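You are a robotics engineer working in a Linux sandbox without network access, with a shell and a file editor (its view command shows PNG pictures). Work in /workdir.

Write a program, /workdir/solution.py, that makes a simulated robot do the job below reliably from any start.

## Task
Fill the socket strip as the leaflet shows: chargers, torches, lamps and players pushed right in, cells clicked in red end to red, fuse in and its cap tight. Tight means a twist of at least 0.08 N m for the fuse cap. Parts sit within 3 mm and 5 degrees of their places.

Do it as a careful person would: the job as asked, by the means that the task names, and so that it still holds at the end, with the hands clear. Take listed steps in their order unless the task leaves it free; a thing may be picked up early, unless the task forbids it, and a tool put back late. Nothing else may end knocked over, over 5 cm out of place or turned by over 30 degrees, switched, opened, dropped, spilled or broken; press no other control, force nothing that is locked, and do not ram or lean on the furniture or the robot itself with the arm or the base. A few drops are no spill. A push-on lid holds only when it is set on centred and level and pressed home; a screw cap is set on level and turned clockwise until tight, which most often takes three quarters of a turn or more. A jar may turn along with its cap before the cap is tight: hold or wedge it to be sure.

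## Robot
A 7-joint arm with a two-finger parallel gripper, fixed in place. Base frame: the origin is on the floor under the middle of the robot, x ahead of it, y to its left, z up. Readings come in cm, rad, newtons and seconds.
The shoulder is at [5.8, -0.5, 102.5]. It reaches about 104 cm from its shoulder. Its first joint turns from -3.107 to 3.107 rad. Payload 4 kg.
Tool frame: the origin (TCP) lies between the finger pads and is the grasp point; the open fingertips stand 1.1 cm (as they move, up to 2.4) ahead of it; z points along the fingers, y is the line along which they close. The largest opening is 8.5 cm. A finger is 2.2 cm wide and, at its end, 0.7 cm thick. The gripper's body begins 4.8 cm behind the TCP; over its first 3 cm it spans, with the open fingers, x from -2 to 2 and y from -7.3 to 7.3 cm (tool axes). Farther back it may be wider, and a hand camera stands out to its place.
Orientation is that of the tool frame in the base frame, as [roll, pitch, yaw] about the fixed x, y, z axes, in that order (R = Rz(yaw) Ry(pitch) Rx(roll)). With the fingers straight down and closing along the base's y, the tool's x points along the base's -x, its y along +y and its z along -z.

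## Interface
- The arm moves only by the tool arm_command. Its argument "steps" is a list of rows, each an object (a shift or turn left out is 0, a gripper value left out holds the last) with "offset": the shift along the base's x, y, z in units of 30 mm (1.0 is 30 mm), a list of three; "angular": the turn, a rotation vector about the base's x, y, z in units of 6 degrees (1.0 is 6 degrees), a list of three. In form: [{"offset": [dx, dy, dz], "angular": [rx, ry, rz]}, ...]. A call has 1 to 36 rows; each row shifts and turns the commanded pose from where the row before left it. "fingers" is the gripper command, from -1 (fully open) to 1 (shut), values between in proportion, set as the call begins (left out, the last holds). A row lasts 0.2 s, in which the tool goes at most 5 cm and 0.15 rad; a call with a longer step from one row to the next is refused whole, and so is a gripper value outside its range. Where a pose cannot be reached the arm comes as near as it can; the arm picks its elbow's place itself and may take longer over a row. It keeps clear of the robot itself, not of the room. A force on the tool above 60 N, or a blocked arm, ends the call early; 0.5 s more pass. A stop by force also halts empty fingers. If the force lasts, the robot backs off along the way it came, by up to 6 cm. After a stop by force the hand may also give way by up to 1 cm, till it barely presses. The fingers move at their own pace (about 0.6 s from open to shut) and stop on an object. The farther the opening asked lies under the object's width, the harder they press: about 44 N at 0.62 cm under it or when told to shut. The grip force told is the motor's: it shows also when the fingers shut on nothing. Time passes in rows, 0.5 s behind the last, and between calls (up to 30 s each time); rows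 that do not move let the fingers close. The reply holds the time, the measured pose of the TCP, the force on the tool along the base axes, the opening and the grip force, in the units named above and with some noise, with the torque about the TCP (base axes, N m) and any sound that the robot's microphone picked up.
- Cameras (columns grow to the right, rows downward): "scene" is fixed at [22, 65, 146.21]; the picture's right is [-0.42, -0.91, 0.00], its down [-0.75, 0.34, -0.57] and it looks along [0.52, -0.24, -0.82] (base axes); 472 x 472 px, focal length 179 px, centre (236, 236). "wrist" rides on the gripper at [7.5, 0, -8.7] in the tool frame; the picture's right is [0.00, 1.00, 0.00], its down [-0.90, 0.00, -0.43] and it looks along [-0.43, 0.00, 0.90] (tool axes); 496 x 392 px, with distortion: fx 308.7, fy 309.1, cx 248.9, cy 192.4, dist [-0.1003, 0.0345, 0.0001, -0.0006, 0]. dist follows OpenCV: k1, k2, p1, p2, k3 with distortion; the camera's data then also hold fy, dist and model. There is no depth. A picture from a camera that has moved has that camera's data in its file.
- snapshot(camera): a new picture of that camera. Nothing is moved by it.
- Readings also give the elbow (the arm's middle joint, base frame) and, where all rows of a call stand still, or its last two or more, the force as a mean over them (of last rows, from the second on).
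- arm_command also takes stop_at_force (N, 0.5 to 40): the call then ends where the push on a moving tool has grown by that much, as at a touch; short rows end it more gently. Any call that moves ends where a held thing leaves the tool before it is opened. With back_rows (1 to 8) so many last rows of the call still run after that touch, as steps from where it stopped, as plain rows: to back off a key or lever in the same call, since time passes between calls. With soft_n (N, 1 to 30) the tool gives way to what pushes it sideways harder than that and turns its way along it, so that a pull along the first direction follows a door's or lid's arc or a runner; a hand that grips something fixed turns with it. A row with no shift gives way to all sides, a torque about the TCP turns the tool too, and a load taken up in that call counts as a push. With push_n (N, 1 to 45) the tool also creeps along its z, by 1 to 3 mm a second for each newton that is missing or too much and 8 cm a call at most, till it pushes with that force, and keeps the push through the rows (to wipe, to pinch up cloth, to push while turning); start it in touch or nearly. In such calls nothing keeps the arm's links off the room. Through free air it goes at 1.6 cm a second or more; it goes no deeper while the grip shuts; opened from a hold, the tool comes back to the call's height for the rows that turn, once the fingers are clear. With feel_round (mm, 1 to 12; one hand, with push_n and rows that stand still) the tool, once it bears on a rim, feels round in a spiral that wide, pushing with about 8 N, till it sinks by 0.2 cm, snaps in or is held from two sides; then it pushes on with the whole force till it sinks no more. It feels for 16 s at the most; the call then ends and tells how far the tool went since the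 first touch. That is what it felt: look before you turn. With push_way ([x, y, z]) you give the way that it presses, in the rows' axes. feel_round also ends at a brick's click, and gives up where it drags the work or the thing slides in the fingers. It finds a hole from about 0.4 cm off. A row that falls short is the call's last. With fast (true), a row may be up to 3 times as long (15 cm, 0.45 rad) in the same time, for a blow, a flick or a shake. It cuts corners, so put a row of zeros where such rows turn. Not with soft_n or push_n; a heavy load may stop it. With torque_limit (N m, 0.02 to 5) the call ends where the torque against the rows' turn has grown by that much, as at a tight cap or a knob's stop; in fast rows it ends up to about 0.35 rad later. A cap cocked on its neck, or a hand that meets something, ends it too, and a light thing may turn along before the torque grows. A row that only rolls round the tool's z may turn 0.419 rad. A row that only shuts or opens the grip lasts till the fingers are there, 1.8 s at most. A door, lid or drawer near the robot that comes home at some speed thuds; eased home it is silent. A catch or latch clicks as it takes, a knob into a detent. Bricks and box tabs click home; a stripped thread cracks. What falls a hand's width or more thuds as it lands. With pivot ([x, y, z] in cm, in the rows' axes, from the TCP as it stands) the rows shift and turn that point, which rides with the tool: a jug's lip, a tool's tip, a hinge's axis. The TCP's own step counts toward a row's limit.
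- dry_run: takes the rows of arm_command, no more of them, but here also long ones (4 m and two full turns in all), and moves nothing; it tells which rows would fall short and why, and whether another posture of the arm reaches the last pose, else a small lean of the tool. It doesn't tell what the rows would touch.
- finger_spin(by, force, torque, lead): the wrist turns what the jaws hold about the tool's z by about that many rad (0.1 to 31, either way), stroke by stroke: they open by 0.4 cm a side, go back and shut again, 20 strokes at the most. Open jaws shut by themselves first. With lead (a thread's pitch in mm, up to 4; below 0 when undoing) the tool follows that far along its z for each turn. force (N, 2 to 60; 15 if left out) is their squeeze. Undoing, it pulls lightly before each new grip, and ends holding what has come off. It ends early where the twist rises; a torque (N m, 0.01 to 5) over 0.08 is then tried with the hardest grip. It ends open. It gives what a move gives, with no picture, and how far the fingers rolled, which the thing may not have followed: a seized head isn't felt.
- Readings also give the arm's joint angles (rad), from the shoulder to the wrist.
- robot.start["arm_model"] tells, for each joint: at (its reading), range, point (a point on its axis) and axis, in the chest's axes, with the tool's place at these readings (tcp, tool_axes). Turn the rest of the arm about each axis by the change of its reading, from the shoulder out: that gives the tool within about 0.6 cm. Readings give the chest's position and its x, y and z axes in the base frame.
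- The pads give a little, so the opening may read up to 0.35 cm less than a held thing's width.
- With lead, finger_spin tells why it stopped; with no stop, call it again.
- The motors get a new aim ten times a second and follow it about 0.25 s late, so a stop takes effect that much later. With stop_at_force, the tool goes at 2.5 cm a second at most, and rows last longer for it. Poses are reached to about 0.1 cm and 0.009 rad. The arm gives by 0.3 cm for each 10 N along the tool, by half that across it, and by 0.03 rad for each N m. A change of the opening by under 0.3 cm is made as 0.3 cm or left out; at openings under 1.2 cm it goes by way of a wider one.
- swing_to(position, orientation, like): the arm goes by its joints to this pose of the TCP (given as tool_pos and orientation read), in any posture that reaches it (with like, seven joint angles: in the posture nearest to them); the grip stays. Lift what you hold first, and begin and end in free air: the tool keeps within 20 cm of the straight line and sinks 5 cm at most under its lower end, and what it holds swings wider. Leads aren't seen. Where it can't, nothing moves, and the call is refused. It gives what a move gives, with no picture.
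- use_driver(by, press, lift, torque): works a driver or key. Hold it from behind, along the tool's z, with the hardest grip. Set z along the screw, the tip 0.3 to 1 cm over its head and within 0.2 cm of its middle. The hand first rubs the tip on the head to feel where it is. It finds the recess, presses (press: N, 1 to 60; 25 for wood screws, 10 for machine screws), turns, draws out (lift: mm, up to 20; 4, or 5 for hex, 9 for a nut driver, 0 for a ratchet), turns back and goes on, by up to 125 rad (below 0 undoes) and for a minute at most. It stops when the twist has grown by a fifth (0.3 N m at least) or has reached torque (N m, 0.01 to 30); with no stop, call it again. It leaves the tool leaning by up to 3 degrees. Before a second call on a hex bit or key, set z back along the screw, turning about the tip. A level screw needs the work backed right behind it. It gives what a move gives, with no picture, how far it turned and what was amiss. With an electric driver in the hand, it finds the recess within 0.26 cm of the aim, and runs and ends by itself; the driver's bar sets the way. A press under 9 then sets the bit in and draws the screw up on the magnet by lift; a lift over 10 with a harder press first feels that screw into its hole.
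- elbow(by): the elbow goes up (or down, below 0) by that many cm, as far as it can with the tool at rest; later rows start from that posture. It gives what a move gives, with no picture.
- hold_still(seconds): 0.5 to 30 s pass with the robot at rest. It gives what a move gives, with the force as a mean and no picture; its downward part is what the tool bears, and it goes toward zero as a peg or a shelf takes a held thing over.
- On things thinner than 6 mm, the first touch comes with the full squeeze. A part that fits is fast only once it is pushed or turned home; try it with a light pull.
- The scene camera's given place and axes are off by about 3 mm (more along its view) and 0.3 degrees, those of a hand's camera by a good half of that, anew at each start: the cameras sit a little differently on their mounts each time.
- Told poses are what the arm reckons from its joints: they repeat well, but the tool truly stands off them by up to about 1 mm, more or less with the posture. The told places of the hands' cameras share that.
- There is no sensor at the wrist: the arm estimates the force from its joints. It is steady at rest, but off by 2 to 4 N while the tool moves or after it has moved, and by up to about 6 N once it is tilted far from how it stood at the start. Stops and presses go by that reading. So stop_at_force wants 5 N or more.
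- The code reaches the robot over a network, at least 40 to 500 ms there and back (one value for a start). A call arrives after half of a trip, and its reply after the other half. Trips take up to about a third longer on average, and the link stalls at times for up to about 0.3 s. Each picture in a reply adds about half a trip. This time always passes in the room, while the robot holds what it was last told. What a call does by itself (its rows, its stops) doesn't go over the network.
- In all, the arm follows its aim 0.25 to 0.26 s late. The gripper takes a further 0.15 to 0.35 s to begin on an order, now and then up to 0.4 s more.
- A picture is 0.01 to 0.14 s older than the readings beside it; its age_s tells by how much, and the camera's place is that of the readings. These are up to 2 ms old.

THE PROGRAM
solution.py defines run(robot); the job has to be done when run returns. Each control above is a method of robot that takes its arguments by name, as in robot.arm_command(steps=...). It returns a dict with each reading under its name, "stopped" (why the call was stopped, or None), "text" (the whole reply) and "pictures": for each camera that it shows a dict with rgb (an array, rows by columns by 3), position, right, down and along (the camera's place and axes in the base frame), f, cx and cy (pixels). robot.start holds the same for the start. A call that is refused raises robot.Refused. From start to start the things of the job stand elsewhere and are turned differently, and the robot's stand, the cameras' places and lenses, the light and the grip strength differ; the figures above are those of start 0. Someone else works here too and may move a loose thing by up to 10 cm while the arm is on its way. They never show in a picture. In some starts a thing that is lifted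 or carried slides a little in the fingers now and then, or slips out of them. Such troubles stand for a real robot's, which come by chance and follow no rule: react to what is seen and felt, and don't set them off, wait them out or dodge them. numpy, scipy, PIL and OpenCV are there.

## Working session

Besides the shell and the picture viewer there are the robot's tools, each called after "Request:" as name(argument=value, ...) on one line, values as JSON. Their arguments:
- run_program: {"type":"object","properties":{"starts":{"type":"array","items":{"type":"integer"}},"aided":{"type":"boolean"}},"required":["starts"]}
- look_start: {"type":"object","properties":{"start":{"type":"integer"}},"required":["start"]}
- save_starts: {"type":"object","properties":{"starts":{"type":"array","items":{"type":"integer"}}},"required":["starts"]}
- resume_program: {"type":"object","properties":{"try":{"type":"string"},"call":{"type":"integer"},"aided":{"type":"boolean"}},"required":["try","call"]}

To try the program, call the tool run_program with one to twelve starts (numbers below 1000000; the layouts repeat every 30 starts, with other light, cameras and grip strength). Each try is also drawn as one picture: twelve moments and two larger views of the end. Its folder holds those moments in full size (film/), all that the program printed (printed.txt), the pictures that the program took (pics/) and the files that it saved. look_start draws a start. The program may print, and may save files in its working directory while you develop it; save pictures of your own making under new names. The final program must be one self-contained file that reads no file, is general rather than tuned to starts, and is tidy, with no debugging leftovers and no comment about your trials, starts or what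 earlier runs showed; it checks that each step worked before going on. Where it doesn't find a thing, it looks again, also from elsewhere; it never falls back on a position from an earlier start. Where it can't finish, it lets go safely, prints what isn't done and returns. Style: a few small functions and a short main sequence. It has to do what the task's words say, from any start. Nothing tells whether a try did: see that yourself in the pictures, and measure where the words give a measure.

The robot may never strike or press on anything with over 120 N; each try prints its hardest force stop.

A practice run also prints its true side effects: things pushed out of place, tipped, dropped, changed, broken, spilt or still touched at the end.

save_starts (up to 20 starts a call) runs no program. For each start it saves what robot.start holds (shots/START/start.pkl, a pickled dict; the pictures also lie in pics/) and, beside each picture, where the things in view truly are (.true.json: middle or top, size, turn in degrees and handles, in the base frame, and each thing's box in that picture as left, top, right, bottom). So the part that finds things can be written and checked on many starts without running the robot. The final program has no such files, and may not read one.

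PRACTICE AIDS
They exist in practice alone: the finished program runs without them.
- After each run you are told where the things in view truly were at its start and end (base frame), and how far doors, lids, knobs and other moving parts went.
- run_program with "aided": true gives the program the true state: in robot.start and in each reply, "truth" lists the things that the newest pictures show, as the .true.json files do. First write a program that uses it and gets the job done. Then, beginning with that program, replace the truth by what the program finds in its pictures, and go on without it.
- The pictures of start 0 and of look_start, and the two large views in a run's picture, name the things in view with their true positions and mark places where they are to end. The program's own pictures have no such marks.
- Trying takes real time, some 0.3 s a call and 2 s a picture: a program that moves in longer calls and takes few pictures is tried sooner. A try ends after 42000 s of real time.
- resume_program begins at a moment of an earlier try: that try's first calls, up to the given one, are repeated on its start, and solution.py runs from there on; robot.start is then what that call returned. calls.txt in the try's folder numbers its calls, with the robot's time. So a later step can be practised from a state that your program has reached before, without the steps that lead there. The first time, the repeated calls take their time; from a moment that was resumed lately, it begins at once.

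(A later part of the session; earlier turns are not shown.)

```bash
cd /workdir; ls -la . src dev runs
```

```text
.:
total 52
drwxr-xr-x  8 agent agent 4096 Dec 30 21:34 .
drwxr-xr-x 22 root  root  4096 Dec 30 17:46 ..
drwxr-xr-x  2 agent agent 4096 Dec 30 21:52 dev
-rw-r--r--  1 agent agent 1510 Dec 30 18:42 kin.py
drwxr-xr-x  2 agent agent 4096 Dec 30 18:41 pics
drwxr-xr-x 16 agent agent 4096 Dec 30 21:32 runs
drwxr-xr-x 32 agent agent 4096 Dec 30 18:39 shots
-rw-r--r--  1 agent agent 3158 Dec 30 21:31 solution.py
drwxr-xr-x  2 agent agent 4096 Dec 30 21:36 src
drwxr-xr-x  3 agent agent 4096 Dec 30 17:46 start0
-rw-r--r--  1 agent agent 1123 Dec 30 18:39 tab.py

dev:
total 3544
drwxr-xr-x 2 agent agent    4096 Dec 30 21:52 .
drwxr-xr-x 8 agent agent    4096 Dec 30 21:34 ..
-rw-r--r-- 1 agent agent    1699 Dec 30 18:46 ba0.py
-rw-r--r-- 1 agent agent     176 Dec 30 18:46 cal5.npy
-rw-r--r-- 1 agent agent    2362 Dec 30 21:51 cams0.pkl
-rw-r--r-- 1 agent agent    2042 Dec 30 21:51 cams1.pkl
-rw-r--r-- 1 agent agent    2682 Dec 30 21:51 cams2.pkl
-rw-r--r-- 1 agent agent    2362 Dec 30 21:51 cams3.pkl
-rw-r--r-- 1 agent agent    2682 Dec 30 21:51 cams4.pkl
-rw-r--r-- 1 agent agent    2682 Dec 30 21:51 cams5.pkl
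-rw-r--r-- 1 agent agent    2682 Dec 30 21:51 cams6.pkl
-rw-r--r-- 1 agent agent    2362 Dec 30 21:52 cams7.pkl
-rw-r--r-- 1 agent agent    2042 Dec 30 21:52 cams8.pkl
-rw-r--r-- 1 agent agent    2042 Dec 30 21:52 cams9.pkl
-rw-r--r-- 1 agent agent     989 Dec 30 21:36 col0.py
-rw-r--r-- 1 agent agent    3720 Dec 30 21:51 col1.py
-rw-r--r-- 1 agent agent 3527911 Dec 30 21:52 cols.pkl
-rw-r--r-- 1 agent agent    3417 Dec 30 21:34 dimfit.py
-rw-r--r-- 1 agent agent    3158 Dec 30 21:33 exp_survey.py
-rw-r--r-- 1 agent agent    2038 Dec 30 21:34 fit1.py
-rw-r--r-- 1 agent agent    3118 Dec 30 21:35 fit2.py
-rw-r--r-- 1 agent agent    2161 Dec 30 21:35 fit3.py
-rw-r--r-- 1 agent agent    2917 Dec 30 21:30 meas.py
-rw-r--r-- 1 agent agent     806 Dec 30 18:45 mont.py
-rw-r--r-- 1 agent agent    2591 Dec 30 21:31 x0.py

runs:
total 64
drwxr-xr-x 16 agent agent 4096 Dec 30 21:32 .
drwxr-xr-x  8 agent agent 4096 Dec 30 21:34 ..
drwxr-xr-x  3 agent agent 4096 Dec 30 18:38 002_start1
drwxr-xr-x  4 agent agent 4096 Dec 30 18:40 004_start1
drwxr-xr-x  4 agent agent 4096 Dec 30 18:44 005_start1
drwxr-xr-x  4 agent agent 4096 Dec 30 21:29 006_start1
drwxr-xr-x  4 agent agent 4096 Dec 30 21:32 007_start0
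drwxr-xr-x  4 agent agent 4096 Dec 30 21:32 007_start1
drwxr-xr-x  4 agent agent 4096 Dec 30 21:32 007_start2
drwxr-xr-x  4 agent agent 4096 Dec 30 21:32 007_start3
drwxr-xr-x  4 agent agent 4096 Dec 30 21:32 007_start4
drwxr-xr-x  4 agent agent 4096 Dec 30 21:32 007_start5
drwxr-xr-x  4 agent agent 4096 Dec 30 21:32 007_start6
drwxr-xr-x  4 agent agent 4096 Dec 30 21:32 007_start7
drwxr-xr-x  4 agent agent 4096 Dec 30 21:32 007_start8
drwxr-xr-x  4 agent agent 4096 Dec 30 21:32 007_start9

src:
total 24
drwxr-xr-x 2 agent agent 4096 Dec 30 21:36 .
drwxr-xr-x 8 agent agent 4096 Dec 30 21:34 ..
-rw-r--r-- 1 agent agent 7114 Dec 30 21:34 a_geometry.py
-rw-r--r-- 1 agent agent 5408 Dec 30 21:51 b_things.py
```

```bash
cd /workdir; cat src/a_geometry.py src/b_things.py
```

```text
"""Fill a socket strip as its leaflet shows. Lengths are in cm; poses are 4x4 matrices."""
from functools import cached_property, lru_cache
from itertools import product

import cv2
import numpy as np
from scipy.spatial import ConvexHull
from scipy.spatial.transform import Rotation

# ---------------------------------------------------------------- geometry

X, Y, Z = np.eye(3)
DEG = np.pi / 180


def unit(v):
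    return v / np.maximum(np.linalg.norm(v, axis=-1, keepdims=True), 1e-9)


def turn(vector):
    return Rotation.from_rotvec(vector).as_matrix()


def turn_vector(rotation):
    return Rotation.from_matrix(rotation).as_rotvec()


def pose(position=(0, 0, 0), rotation=np.eye(3)):
    """One pose, or a stack of poses."""
    position, rotation = np.asarray(position, float), np.asarray(rotation)
    out = np.zeros(np.broadcast_shapes(position.shape[:-1], rotation.shape[:-2]) + (4, 4))
    out[..., :3, :3], out[..., :3, 3], out[..., 3, 3] = rotation, position, 1
    return out


def spun(axis, degrees):
    return pose(rotation=turn(np.multiply.outer(np.asarray(degrees) * DEG, axis)))


def inverse(p):
    return np.linalg.inv(p)


def apply(p, points):
    return np.asarray(points) @ p[:3, :3].T + p[:3, 3]


def raised(p, height):
    return pose(Z * height) @ p


def angle(a, b):
    return np.degrees(np.arccos(np.clip(unit(a) @ unit(b), -1, 1)))


def sphere(count):
    z = 1 - (2 * np.arange(count) + 1) / count
    around = np.arange(count) * np.pi * (3 - 5 ** 0.5)
    return np.column_stack([np.sqrt(1 - z * z) * np.cos(around), np.sqrt(1 - z * z) * np.sin(around), z])


def spread(weights, count):
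    """Indices drawn evenly in proportion to the weights, and where in its share each draw fell."""
    ends = np.cumsum(weights)
    marks = (np.arange(count) + 0.5) / count * ends[-1]
    index = np.searchsorted(ends, marks)
    return index, (ends[index] - marks) / weights[index]


def box(x, y, size_x, size_y, z0, z1, rounding=0.0):
    signs = np.array(list(product((-1, 1), repeat=3)))
    half = np.array([size_x, size_y, z1 - z0]) / 2 - rounding
    steps = np.arange(4 if rounding else 1) * 30 * DEG
    octant = np.array([[np.cos(a) * np.cos(b), np.sin(a) * np.cos(b), np.sin(b)] for a in steps for b in steps])
    return (signs[:, None] * (half + rounding * octant)).reshape(-1, 3) + [x, y, (z0 + z1) / 2]


def rod(*rings, x=0.0, y=0.0):
    """A body of revolution through rings of (radius, height)."""
    around = np.arange(20) * 18 * DEG
    return np.array([[x + r * np.cos(a), y + r * np.sin(a), z] for r, z in rings for a in around])


def mark(x, y, size_x, size_y, z):
    return box(x, y, size_x, size_y, z - 0.05, z + 0.005)


class Shape:
    """A thing made of convex solids, each given as (colour, corner points)."""

    def __init__(self, *solids):
        self.solids = solids
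        self.hulls = [ConvexHull(points) for _, points in solids]
        planes = [np.unique(hull.equations.round(4), axis=0) for hull in self.hulls]
        self.planes = np.vstack(planes).astype(np.float32)
        self.first = np.cumsum([0] + [len(p) for p in planes[:-1]])
        self.corners = np.vstack([hull.points[hull.vertices] for hull in self.hulls])
        self.middle = (self.corners.min(0) + self.corners.max(0)) / 2
        self.radius = np.linalg.norm(self.corners - self.middle, axis=1).max()

    def distance(self, points):
        """How far the points lie outside the shape at least; negative inside."""
        heights = self.planes[:, :3] @ np.float32(points).T + self.planes[:, 3:]
        return np.maximum.reduceat(heights, self.first).min(0)

    def hides(self, points, eye):
        """Whether the shape stands between each point and the eye."""
        start = self.planes[:, :3] @ np.float32(points).T + self.planes[:, 3:]
        end = self.planes[:, :3] @ np.float32(eye)[:, None] + self.planes[:, 3:]
        crossing = start / (start - end + np.float32(1e-9))
        enter = np.maximum.reduceat(np.where(start > 0, np.where(end > 0, 1, crossing), 0), self.first)
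        leave = np.minimum.reduceat(np.where(end > 0, np.where(start > 0, 0, crossing), 1), self.first)
        return (enter < leave).any(0)

    @cached_property
    def edges(self):
        """Points along all edges: place, direction, the normals on both sides, the solid's number."""
        rows = []
        for number, hull in enumerate(self.hulls):
            face, corner = np.nonzero(hull.neighbors > np.arange(len(hull.neighbors))[:, None])
            a, b = (hull.points[hull.simplices[face, (corner + k) % 3]] for k in (1, 2))
            left, right = hull.equations[face, :3], hull.equations[hull.neighbors[face, corner], :3]
            length = np.linalg.norm(b - a, axis=1) * ((left * right).sum(1) < 0.999)
            i, share = spread(length, int(length.sum() / np.clip(hull.area / 200, 0.15, 0.6)))
            rows.append((a[i] + (b - a)[i] * share[:, None], unit(b - a)[i], left[i], right[i], np.full(len(i), number)))
        columns = [np.concatenate(c) for c in zip(*rows)]
        outside = self.distance(columns[0] + 0.02 * unit(columns[2] + columns[3])) > 0
        return [c[outside] for c in columns]

    @cached_property
    def skin(self):
        """Points on the outer faces, denser on small solids: place, normal, the solid's number."""
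        rng, rows = np.random.default_rng(0), []
        for number, hull in enumerate(self.hulls):
            corners = hull.points[hull.simplices]
            area = np.linalg.norm(np.cross(corners[:, 1] - corners[:, 0], corners[:, 2] - corners[:, 0]), axis=1)
            i, _ = spread(area, int(20 * hull.area ** 0.6) + 10)
            shares = rng.dirichlet([1.5] * 3, len(i))
            rows.append(((corners[i] * shares[..., None]).sum(1), hull.equations[i, :3], np.full(len(i), number)))
        columns = [np.concatenate(c) for c in zip(*rows)]
        outside = self.distance(columns[0] + 0.002 * columns[1]) > 0
        return [c[outside] for c in columns]

    def outline(self, eye):
        """The edge points seen from the eye: place, direction, outward side, the solid's number."""
        points, along, left, right, number = self.edges
        sight = unit(eye - points)
        front_left, front_right = (sight * left).sum(1) > 0, (sight * right).sum(1) > 0
        sharp = (left * right).sum(1) < 0.5
        i = np.flatnonzero((front_left != front_right) | (front_left & sharp))
        bulge = unit(left[i] + right[i])
        seen = ~self.hides(points[i] + 0.02 * bulge, eye)
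        i, bulge = i[seen], bulge[seen]
        side = unit(np.cross(along[i], sight[i]))
        side *= np.where((side * bulge).sum(1) < 0, -1, 1)[:, None]
        return points[i], along[i], side, number[i]

    def faces(self, eye):
        """The skin points seen from the eye: place, how squarely it is seen, the solid's number."""
        points, normals, number = self.skin
        facing = (unit(eye - points) * normals).sum(1)
        i = np.flatnonzero(facing > 0.05)
        i = i[~self.hides(points[i] + 0.002 * normals[i], eye)]
        return points[i], facing[i], number[i]


# ---------------------------------------------------------------- the things of the job
# Bench frame: x along the strip from its fuse end, y away from the robot, z up from the table top.

STRIP_Y, STRIP_TOP = 9.5, 4.0
SOCKET_X = -13.43 + 8.2 * np.arange(5)
HOLDER_X, NECK_TOP = -22.33, 4.57
RAIL_TOP, TRAY_TOP, RACK_TOP, SHELF_Y = 3.0, 0.75, 1.6, -8.5
SLOT_X = -28.61 + 5.0 * np.arange(6)
CUP_X = 24.36
TABLE_FRONT, WALL_X = -16.5, -43.0
CHARGER_TOP, BAY_FLOOR, PLUG = 3.6, 2.75, 1.2
CHARGER_ORDER = ("black", "teal", "white", "purple", "grey")
PORTS = {"black": ("red", "green"), "white": ("blue", "yellow"), "grey": ("pink", "orange")}
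PORT_X, BAY_Y = (-1.4, 1.4), (-1.5, 1.5)
PINS = ((1.18, 0.0, 0.8, 0.4, 2.3), (-1.04, 1.11, 0.4, 0.64, 1.8), (-1.04, -1.11, 0.4, 0.64, 1.8))


def pins():
    return [("brass", box(x, y, sx, sy, -length, 0)) for x, y, sx, sy, length in PINS]


def usb_charger(colour):
    marks = [("hole", mark(x, 0, 0.56, 1.35, CHARGER_TOP)) for x in PORT_X]
    marks += [(c, mark(x, -1.56, 1.42, 0.74, CHARGER_TOP)) for x, c in zip(PORT_X, PORTS[colour])]
    return Shape((colour, box(0, 0, 5.2, 4.8, 0, CHARGER_TOP, 0.4)), *marks, *pins())


def cell_charger(colour):
    solids = [(colour, box(0, 0, 6.8, 5.2, 0, BAY_FLOOR, 0.25)), ("steel", mark(2.0, 0, 1.05, 0.22, BAY_FLOOR)),
              ("steel", mark(-2.0, 0, 0.85, 0.22, BAY_FLOOR))]
    for y in BAY_Y:
        solids += [(colour, box(x, y, 0.49, 1.55, BAY_FLOOR - 0.2, 3.98)) for x in (-2.81, 2.81)]
        solids += [(colour, box(x, y + side, 0.6, 0.28, BAY_FLOOR - 0.2, 3.53)) for x in (-1.9, 1.9) for side in (-0.9, 0.9)]
        solids += [("red", mark(2.81, y, 0.5, 1.56, 4.0))]
    return Shape(*solids, *pins())


def gadget(*solids):
    return Shape(*solids, ("steel", box(0, 0, 0.45, 1.2, -PLUG, 0)))


def torch(colour):
    return gadget((colour, box(0, 0, 1.15, 2.0, 0, 4.25, 0.2)), (colour, rod((0.72, 4.2), (1.03, 4.85), (1.05, 5.7))),
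                  ("steel", rod((0.88, 5.65), (0.88, 5.705))))


def lamp(colour):
    return gadget((colour, box(0, 0, 1.2, 2.0, 0, 3.2, 0.2)), ("white", box(0, 0, 1.0, 1.8, 2.8, 6.9, 0.37)))


def player(colour):
    wheel = apply(pose([0, 0, 1.39]) @ spun(Y, 90), rod((0.7, -0.615), (0.7, 0.615)))
    return gadget((colour, box(0, 0, 1.2, 2.5, 0, 5.3, 0.35)), ("hole", box(0, 0, 1.22, 1.6, 2.87, 4.7)), ("steel", wheel))


def strip():
    solids = [("white", box(1.96, STRIP_Y, 43.78, 6.4, -0.5, STRIP_TOP, 0.5)),
              ("white", box(-22.5, STRIP_Y, 5.15, 6.4, -0.5, 3.1, 0.5))]
    for colour, rings in (("black", ((1.2, 3.1), (1.2, 3.95))), ("brass", ((0.72, 3.9), (0.72, NECK_TOP))),
                          ("hole", ((0.345, 4.5), (0.345, NECK_TOP + 0.005)))):
        solids.append((colour, rod(*rings, x=HOLDER_X, y=STRIP_Y)))
    for x0, colour in zip(SOCKET_X, CHARGER_ORDER):
        solids += [("hole", mark(x0 + x, STRIP_Y + y, sx + 0.11, sy + 0.11, STRIP_TOP)) for x, y, sx, sy, _ in PINS]
        solids.append((colour, mark(x0, STRIP_Y - 2.25, 2.55, 0.83, STRIP_TOP)))
    return Shape(*solids)


def stands():
    solids = [box(0, 0, 52, 6, 0, 0.5), box(0, 2, 52, 0.66, 0.5, RAIL_TOP), box(0, -2, 52, 0.66, 0.5, RAIL_TOP),
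              box(-15.95, SHELF_Y, 30.3, 4, 0, RACK_TOP), box(17.75, SHELF_Y, 24.6, 8, 0, TRAY_TOP),
              rod((0.9, TRAY_TOP), (0.9, 1.67), x=CUP_X, y=SHELF_Y)]
    solids += [box(x + end, SHELF_Y + y + side, 0.6, 0.4, TRAY_TOP, 1.6)
               for x, y, end, side in product((9.4, 17.85), (-2.2, 2.2), (-1.85, 1.85), (-0.85, 0.85))]
    return Shape(*[("wood", points) for points in solids])


STRIP, STANDS = strip(), stands()
FUSE = Shape(("brown", rod((0.3, 0.5), (0.3, 2.0))), ("steel", rod((0.31, 0), (0.31, 0.5))),
             ("steel", rod((0.31, 2.0), (0.31, 2.5))))
CAP = Shape(("black", rod((1.32, 0), (1.3, 1.9), (1.12, 2.17))), ("hole", rod((0.8, -0.005), (0.8, 0.05))))
CELL = Shape(("white", rod((0.72, -2.42), (0.72, 1.2))), ("red", rod((0.72, 1.2), (0.72, 2.44))))
SHAPES = {"black": usb_charger("black"), "white": usb_charger("white"), "grey": usb_charger("grey"),
          "teal": cell_charger("teal"), "purple": cell_charger("purple"), "red": torch("red"), "yellow": torch("yellow"),
          "green": lamp("green"), "orange": lamp("orange"), "blue": player("blue"), "pink": player("pink")}


def finger_reach(width):
    """How far the fingertips stand ahead of the TCP."""
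    return np.sqrt(32.5 - (width / 2 - 0.52) ** 2) - 3.25


@lru_cache(maxsize=None)
def fingers(width):
    tip, inner, solids = finger_reach(width), width / 2, []
    for side in (-1, 1):
        def link(half, *outline):
            return "black", np.array([[x, side * y, z] for x in (-half, half) for y, z in outline])
        solids += [link(1.1, (inner, tip), (inner + 0.68, tip), (inner, tip - 3.8), (inner + 0.68, tip - 3.8)),
                   link(0.8, (inner + 0.6, tip - 0.7), (inner + 1.1, tip - 1.0), (inner + 1.5, tip - 3.8), (inner + 0.6, tip - 3.8)),
                   link(1.95, (inner + 0.2, tip - 4.2), (inner + 1.3, tip - 3.9), (inner + 3.1, tip - 5.4),
                        (max(inner + 3.1, 6.4), -7.5), (6.0, -9.5), (0.5, -9.5))]
    return Shape(*solids)


WRIST = Shape(("black", rod((3.8, -6.3), (3.9, -14.0))), ("white", rod((4.7, -14.0), (4.9, -36.0))),
              ("black", box(1.9, 0, 15.8, 3.8, -13.5, -7.6)), ("white", box(4.2, 0, 8.4, 9.4, -19.0, -13.5)))
```

```bash
cd /workdir; cat dev/x0.py dev/exp_survey.py dev/mont.py dev/meas.py
```

```text
import numpy as np, pickle, time
from scipy.spatial.transform import Rotation as Rot
def rotv(w): return Rot.from_rotvec(w).as_matrix()
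def rz(a): return rotv([0,0,a])
DOWN=np.diag([1.,-1,-1])
CT=np.column_stack([[0,1,0],[-0.9024,0,-0.4311],[-0.4311,0,0.9024]]); CP=np.array([7.5,0,-8.7])
class A:
    def __init__(s,robot):
        s.robot=robot; s.r=robot.start; s.pics=[]
        s.truth=robot.start.get('truth'); s.aim=s.pose(); s.quiet=True
        pk=[x for x in s.truth if 'pink' in x['name']][0]; s.yaw=np.radians(pk['yaw']); s.B=rz(s.yaw)
        s.o=np.array(pk['centre'][:2]+[0])+s.B@[3.6,8.5,0]
    def pose(s): return np.array(s.r['tool_pos']), Rot.from_euler('xyz', s.r['orientation']).as_matrix()
    def split(s,p,R):
        z=R[:,2]; ax=np.cross([0,0,-1],z); n=np.linalg.norm(ax); t=ax/max(n,1e-9)*np.arctan2(n,-z[2])
        x=rotv(-t)@R[:,0]; az=np.arctan2(p[1],p[0]-6)
        return t, az+(np.arctan2(x[1],x[0])-az+np.pi)%(2*np.pi)-np.pi
    def go(s,p,R,step=4,**kw):
        p0,R0=s.aim; t0,y0=s.split(p0,R0); t1,y1=s.split(p,R)
        n=int(max(np.ceil(np.linalg.norm(p-p0)/step),np.ceil((np.linalg.norm(t1-t0)+abs(y1-y0))/0.14),1))
        rows=[];Rp=R0
        for i in range(1,n+1):
            f=i/n; Ri=rotv(t0+(t1-t0)*f)@rz(y0+(y1-y0)*f)@DOWN
            rows.append(dict(offset=list((p-p0)/n/3),angular=list(np.degrees(Rot.from_matrix(Ri@Rp.T).as_rotvec())/6)));Rp=Ri
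        for k in range(0,n,36):
            s.r=s.robot.arm_command(steps=rows[k:k+36],**kw)
        q,Q=s.pose(); bad=s.r['stopped'] or any('reach' in k for k in s.r); s.aim=(q,Q) if bad else (p,R)
        if bad or not s.quiet: print('go t',s.r['time_s'],'err',(q-p).round(2),np.degrees(Rot.from_matrix(Q@R.T).as_rotvec()).round(2),s.r['joint angles'],s.r['ft_force'],s.r['width'],s.r['stopped'],[v for k,v in s.r.items() if 'reach' in k])
    def gob(s,p,R,**kw): s.go(s.o+s.B@p,s.B@R,**kw)
    def view(s,target,az,el,dist):
        az,el=np.radians([az,el]); R=rz(az)@rotv([0,np.pi/2-el-np.radians(25.53),0])@DOWN
        pc=np.array(target)-R@CT[:,2]*dist
        return pc-R@CP,R
    def look(s,target,az,el,dist,up=0):
        p,R=s.view(target,az,el,dist)
        if up:
            q,Q=s.pose(); s.go(np.array([q[0],q[1],max(q[2],up)]),Q); s.gob(np.array([p[0],p[1],max(p[2],up)]),R)
        s.gob(p,R); s.snap()
    def snap(s,cam='wrist'):
        r=s.robot.snapshot(camera=cam)
        s.pics.append(dict(pic=r['pictures'][cam],pose=s.pose(),truth=r.get('truth'),width=s.r['width'],o=s.o,B=s.B,q=s.r['joint angles']))
    def save(s): pickle.dump(s.pics,open('pics.pkl','wb'))
import numpy as np, pickle, time
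from scipy.spatial.transform import Rotation as Rot
def rotv(w): return Rot.from_rotvec(w).as_matrix()
def rz(a): return rotv([0,0,a])
DOWN=np.diag([1.,-1,-1])
CT=np.column_stack([[0,1,0],[-0.9024,0,-0.4311],[-0.4311,0,0.9024]]); CP=np.array([7.5,0,-8.7])
class A:
    def __init__(s,robot):
        s.robot=robot; s.r=robot.start; s.pics=[]
        s.truth=robot.start.get('truth'); s.aim=s.pose(); s.quiet=True
        pk=[x for x in s.truth if 'pink' in x['name']][0]; s.yaw=np.radians(pk['yaw']); s.B=rz(s.yaw)
        s.o=np.array(pk['centre'][:2]+[0])+s.B@[3.6,8.5,0]
    def pose(s): return np.array(s.r['tool_pos']), Rot.from_euler('xyz', s.r['orientation']).as_matrix()
    def split(s,p,R):
        z=R[:,2]; ax=np.cross([0,0,-1],z); n=np.linalg.norm(ax); t=ax/max(n,1e-9)*np.arctan2(n,-z[2])
        x=rotv(-t)@R[:,0]; az=np.arctan2(p[1],p[0]-6)
        return t, az+(np.arctan2(x[1],x[0])-az+np.pi)%(2*np.pi)-np.pi
    def go(s,p,R,step=4,**kw):
        p0,R0=s.aim; t0,y0=s.split(p0,R0); t1,y1=s.split(p,R)
        n=int(max(np.ceil(np.linalg.norm(p-p0)/step),np.ceil((np.linalg.norm(t1-t0)+abs(y1-y0))/0.14),1))
        rows=[];Rp=R0
        for i in range(1,n+1):
            f=i/n; Ri=rotv(t0+(t1-t0)*f)@rz(y0+(y1-y0)*f)@DOWN
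            rows.append(dict(offset=list((p-p0)/n/3),angular=list(np.degrees(Rot.from_matrix(Ri@Rp.T).as_rotvec())/6)));Rp=Ri
        for k in range(0,n,36):
            s.r=s.robot.arm_command(steps=rows[k:k+36],**kw)
        q,Q=s.pose(); bad=s.r['stopped'] or any('reach' in k for k in s.r); s.aim=(q,Q) if bad else (p,R)
        if bad or not s.quiet: print('go t',s.r['time_s'],'err',(q-p).round(2),np.degrees(Rot.from_matrix(Q@R.T).as_rotvec()).round(2),s.r['joint angles'],s.r['ft_force'],s.r['width'],s.r['stopped'],[v for k,v in s.r.items() if 'reach' in k])
    def gob(s,p,R,**kw): s.go(s.o+s.B@p,s.B@R,**kw)
    def view(s,target,az,el,dist):
        az,el=np.radians([az,el]); R=rz(az)@rotv([0,np.pi/2-el-np.radians(25.53),0])@DOWN
        pc=np.array(target)-R@CT[:,2]*dist
        return pc-R@CP,R
    def look(s,target,az,el,dist,up=0):
        p,R=s.view(target,az,el,dist)
        if up:
            q,Q=s.pose(); s.go(np.array([q[0],q[1],max(q[2],up)]),Q); s.gob(np.array([p[0],p[1],max(p[2],up)]),R)
        s.gob(p,R); s.snap()
    def snap(s,cam='wrist'):
        r=s.robot.snapshot(camera=cam)
        s.pics.append(dict(pic=r['pictures'][cam],pose=s.pose(),truth=r.get('truth'),width=s.r['width'],o=s.o,B=s.B,q=s.r['joint angles']))
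    def save(s): pickle.dump(s.pics,open('pics.pkl','wb'))
def run(robot):
    a=A(robot)
    for u in (0,-13,-26,13,26): a.look([u,-4,73],90,90,36)
    T={}
    for P in a.pics:
        for x in P['truth']: T[x['name']]=x
    a.look([4,9.5,77],0,65,22)
    a.look([-18,9.5,77],90,90,22)
    a.look([4,9.5,77],170,65,22)
    for n,x in T.items():
        if n=='fuse cap' or (x['tilt']>1 and ('charger' in n or 'torch' in n)):
            c=a.B.T@(np.array(x['centre'])-a.o)
            for az,el in ((-30,60),(100,85)) if c[0]<0 else ((100,85),(200,55)):
                a.look(c,az,el,21); a.pics[-1]['what']=n
    a.save()
import cv2,numpy as np,pickle,sys
def mont(ims,cols,path,scale=1):
    ims=[cv2.resize(i,None,fx=scale,fy=scale,interpolation=cv2.INTER_CUBIC) for i in ims]
    h=max(i.shape[0] for i in ims); w=max(i.shape[1] for i in ims)
    ims=[np.pad(i,((0,h-i.shape[0]),(0,w-i.shape[1]),(0,0))) for i in ims]
    while len(ims)%cols: ims.append(np.zeros_like(ims[0]))
    cv2.imwrite(path,np.vstack([np.hstack(ims[i:i+cols]) for i in range(0,len(ims),cols)])[...,::-1])
if __name__=='__main__':
    P=pickle.load(open(sys.argv[1]+'/pics.pkl','rb')); idx=eval(sys.argv[2]); 
    ims=[]
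    for i in idx:
        im=np.ascontiguousarray(P[i]['pic']['rgb']); cv2.putText(im,str(i),(3,14),0,.5,(0,255,0)); ims.append(im)
    mont(ims,int(sys.argv[3]),sys.argv[5] if len(sys.argv)>5 else 'pics/a.png',float(sys.argv[4]))
import cv2,numpy as np,pickle
from scipy.optimize import least_squares
from scipy.spatial.transform import Rotation as Rot
from mont import mont
class C:
    def __init__(s,P):
        p=P['pic']; s.rgb=p['rgb']; s.K=np.array([[p['f'],0,p['cx']],[0,p.get('fy',p['f']),p['cy']],[0,0,1]]); s.d=np.array(p.get('dist',np.zeros(5)),float)
        s.R=P['B'].T@np.column_stack([p['right'],p['down'],p['along']]); s.p=P['B'].T@(p['position']-P['o'])
    def proj(s,X):
        X=np.asarray(X,float); c=(X-s.p)@s.R; x,y=c[...,0]/c[...,2],c[...,1]/c[...,2]; r=np.minimum(x*x+y*y,2.5); k=s.d
        g=1+k[0]*r+k[1]*r*r
        return np.stack([s.K[0,0]*(x*g+2*k[2]*x*y+k[3]*(r+2*x*x))+s.K[0,2], s.K[1,1]*(y*g+k[2]*(r+2*y*y)+2*k[3]*x*y)+s.K[1,2]],-1)
    def ray(s,uv):
        n=cv2.undistortPoints(np.array(uv,float).reshape(-1,1,2),s.K,s.d)[:,0]; d=np.c_[n,np.ones(len(n))]@s.R.T
        return d/np.linalg.norm(d,axis=1,keepdims=True)
    def ortho(s,ax,val,r0,r1,ppc=60,gamma=0.8):
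        a,b=[i for i in range(3) if i!=ax]
        A,Bv=np.meshgrid(np.arange(r0[0],r0[1],1/ppc),np.arange(r1[1],r1[0],-1/ppc)); X=np.zeros(A.shape+(3,)); X[...,a]=A;X[...,b]=Bv;X[...,ax]=val
        uv=s.proj(X).astype(np.float32); im=cv2.remap(s.rgb,uv[...,0],uv[...,1],cv2.INTER_CUBIC)
        im=(255*(im/255.)**gamma).astype(np.uint8); g=im.copy()
        st=1 if ppc>=25 else 5
        for x in range(int(np.ceil(r0[0]/st))*st,int(np.floor(r0[1]))+1,st):
            i=int(round((x-r0[0])*ppc)); cv2.line(g,(i,0),(i,im.shape[0]),(0,255,255),1); cv2.putText(im,str(x),(i+2,12),0,.42,(0,255,0))
        for y in range(int(np.ceil(r1[0]/st))*st,int(np.floor(r1[1]))+1,st):
            j=int(round((r1[1]-y)*ppc)); cv2.line(g,(0,j),(im.shape[1],j),(0,255,255),1); cv2.putText(im,str(y),(2,j-2),0,.42,(0,255,0))
        return cv2.addWeighted(im,.75,g,.25,0)
def load(run): return [C(P) for P in pickle.load(open(f'/workdir/runs/{run}/pics.pkl','rb'))]
def tri(obs):
    A=np.zeros((3,3));b=np.zeros(3)
    for c,uv in obs:
        d=c.ray(uv)[0]; M=np.eye(3)-np.outer(d,d); A+=M;b+=M@c.p
    X=np.linalg.solve(A,b); return X.round(2),[np.round(c.proj(X)-uv,1).tolist() for c,uv in obs]
def loadcal(run,x,shift=(0,0,0)):
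    V=load(run)
    for c in V: c.p=c.p+c.R@x[:3]-shift; c.R=c.R@Rot.from_rotvec(x[3:6]).as_matrix()
    return V
def zoom(c,X,half=70,s=5,gamma=.7):
    u,v=np.round(c.proj(X)).astype(int); x0,y0=u-half,v-half
    M=np.array([[1/s,0,x0],[0,1/s,y0]],np.float32)
    im=cv2.warpAffine(c.rgb,M,(2*half*s,2*half*s),flags=cv2.INTER_CUBIC|cv2.WARP_INVERSE_MAP); im=(255*(im/255.)**gamma).astype(np.uint8)
    for x in range(-(-x0//20)*20,x0+2*half,20): cv2.putText(im,str(x),((x-x0)*s,22),0,.4,(0,255,0)); cv2.line(im,((x-x0)*s,0),((x-x0)*s,10),(0,255,0))
    for y in range(-(-y0//20)*20,y0+2*half,20): cv2.putText(im,str(y),(12,(y-y0)*s+4),0,.4,(0,255,0)); cv2.line(im,(0,(y-y0)*s),(10,(y-y0)*s),(0,255,0))
    return im
```

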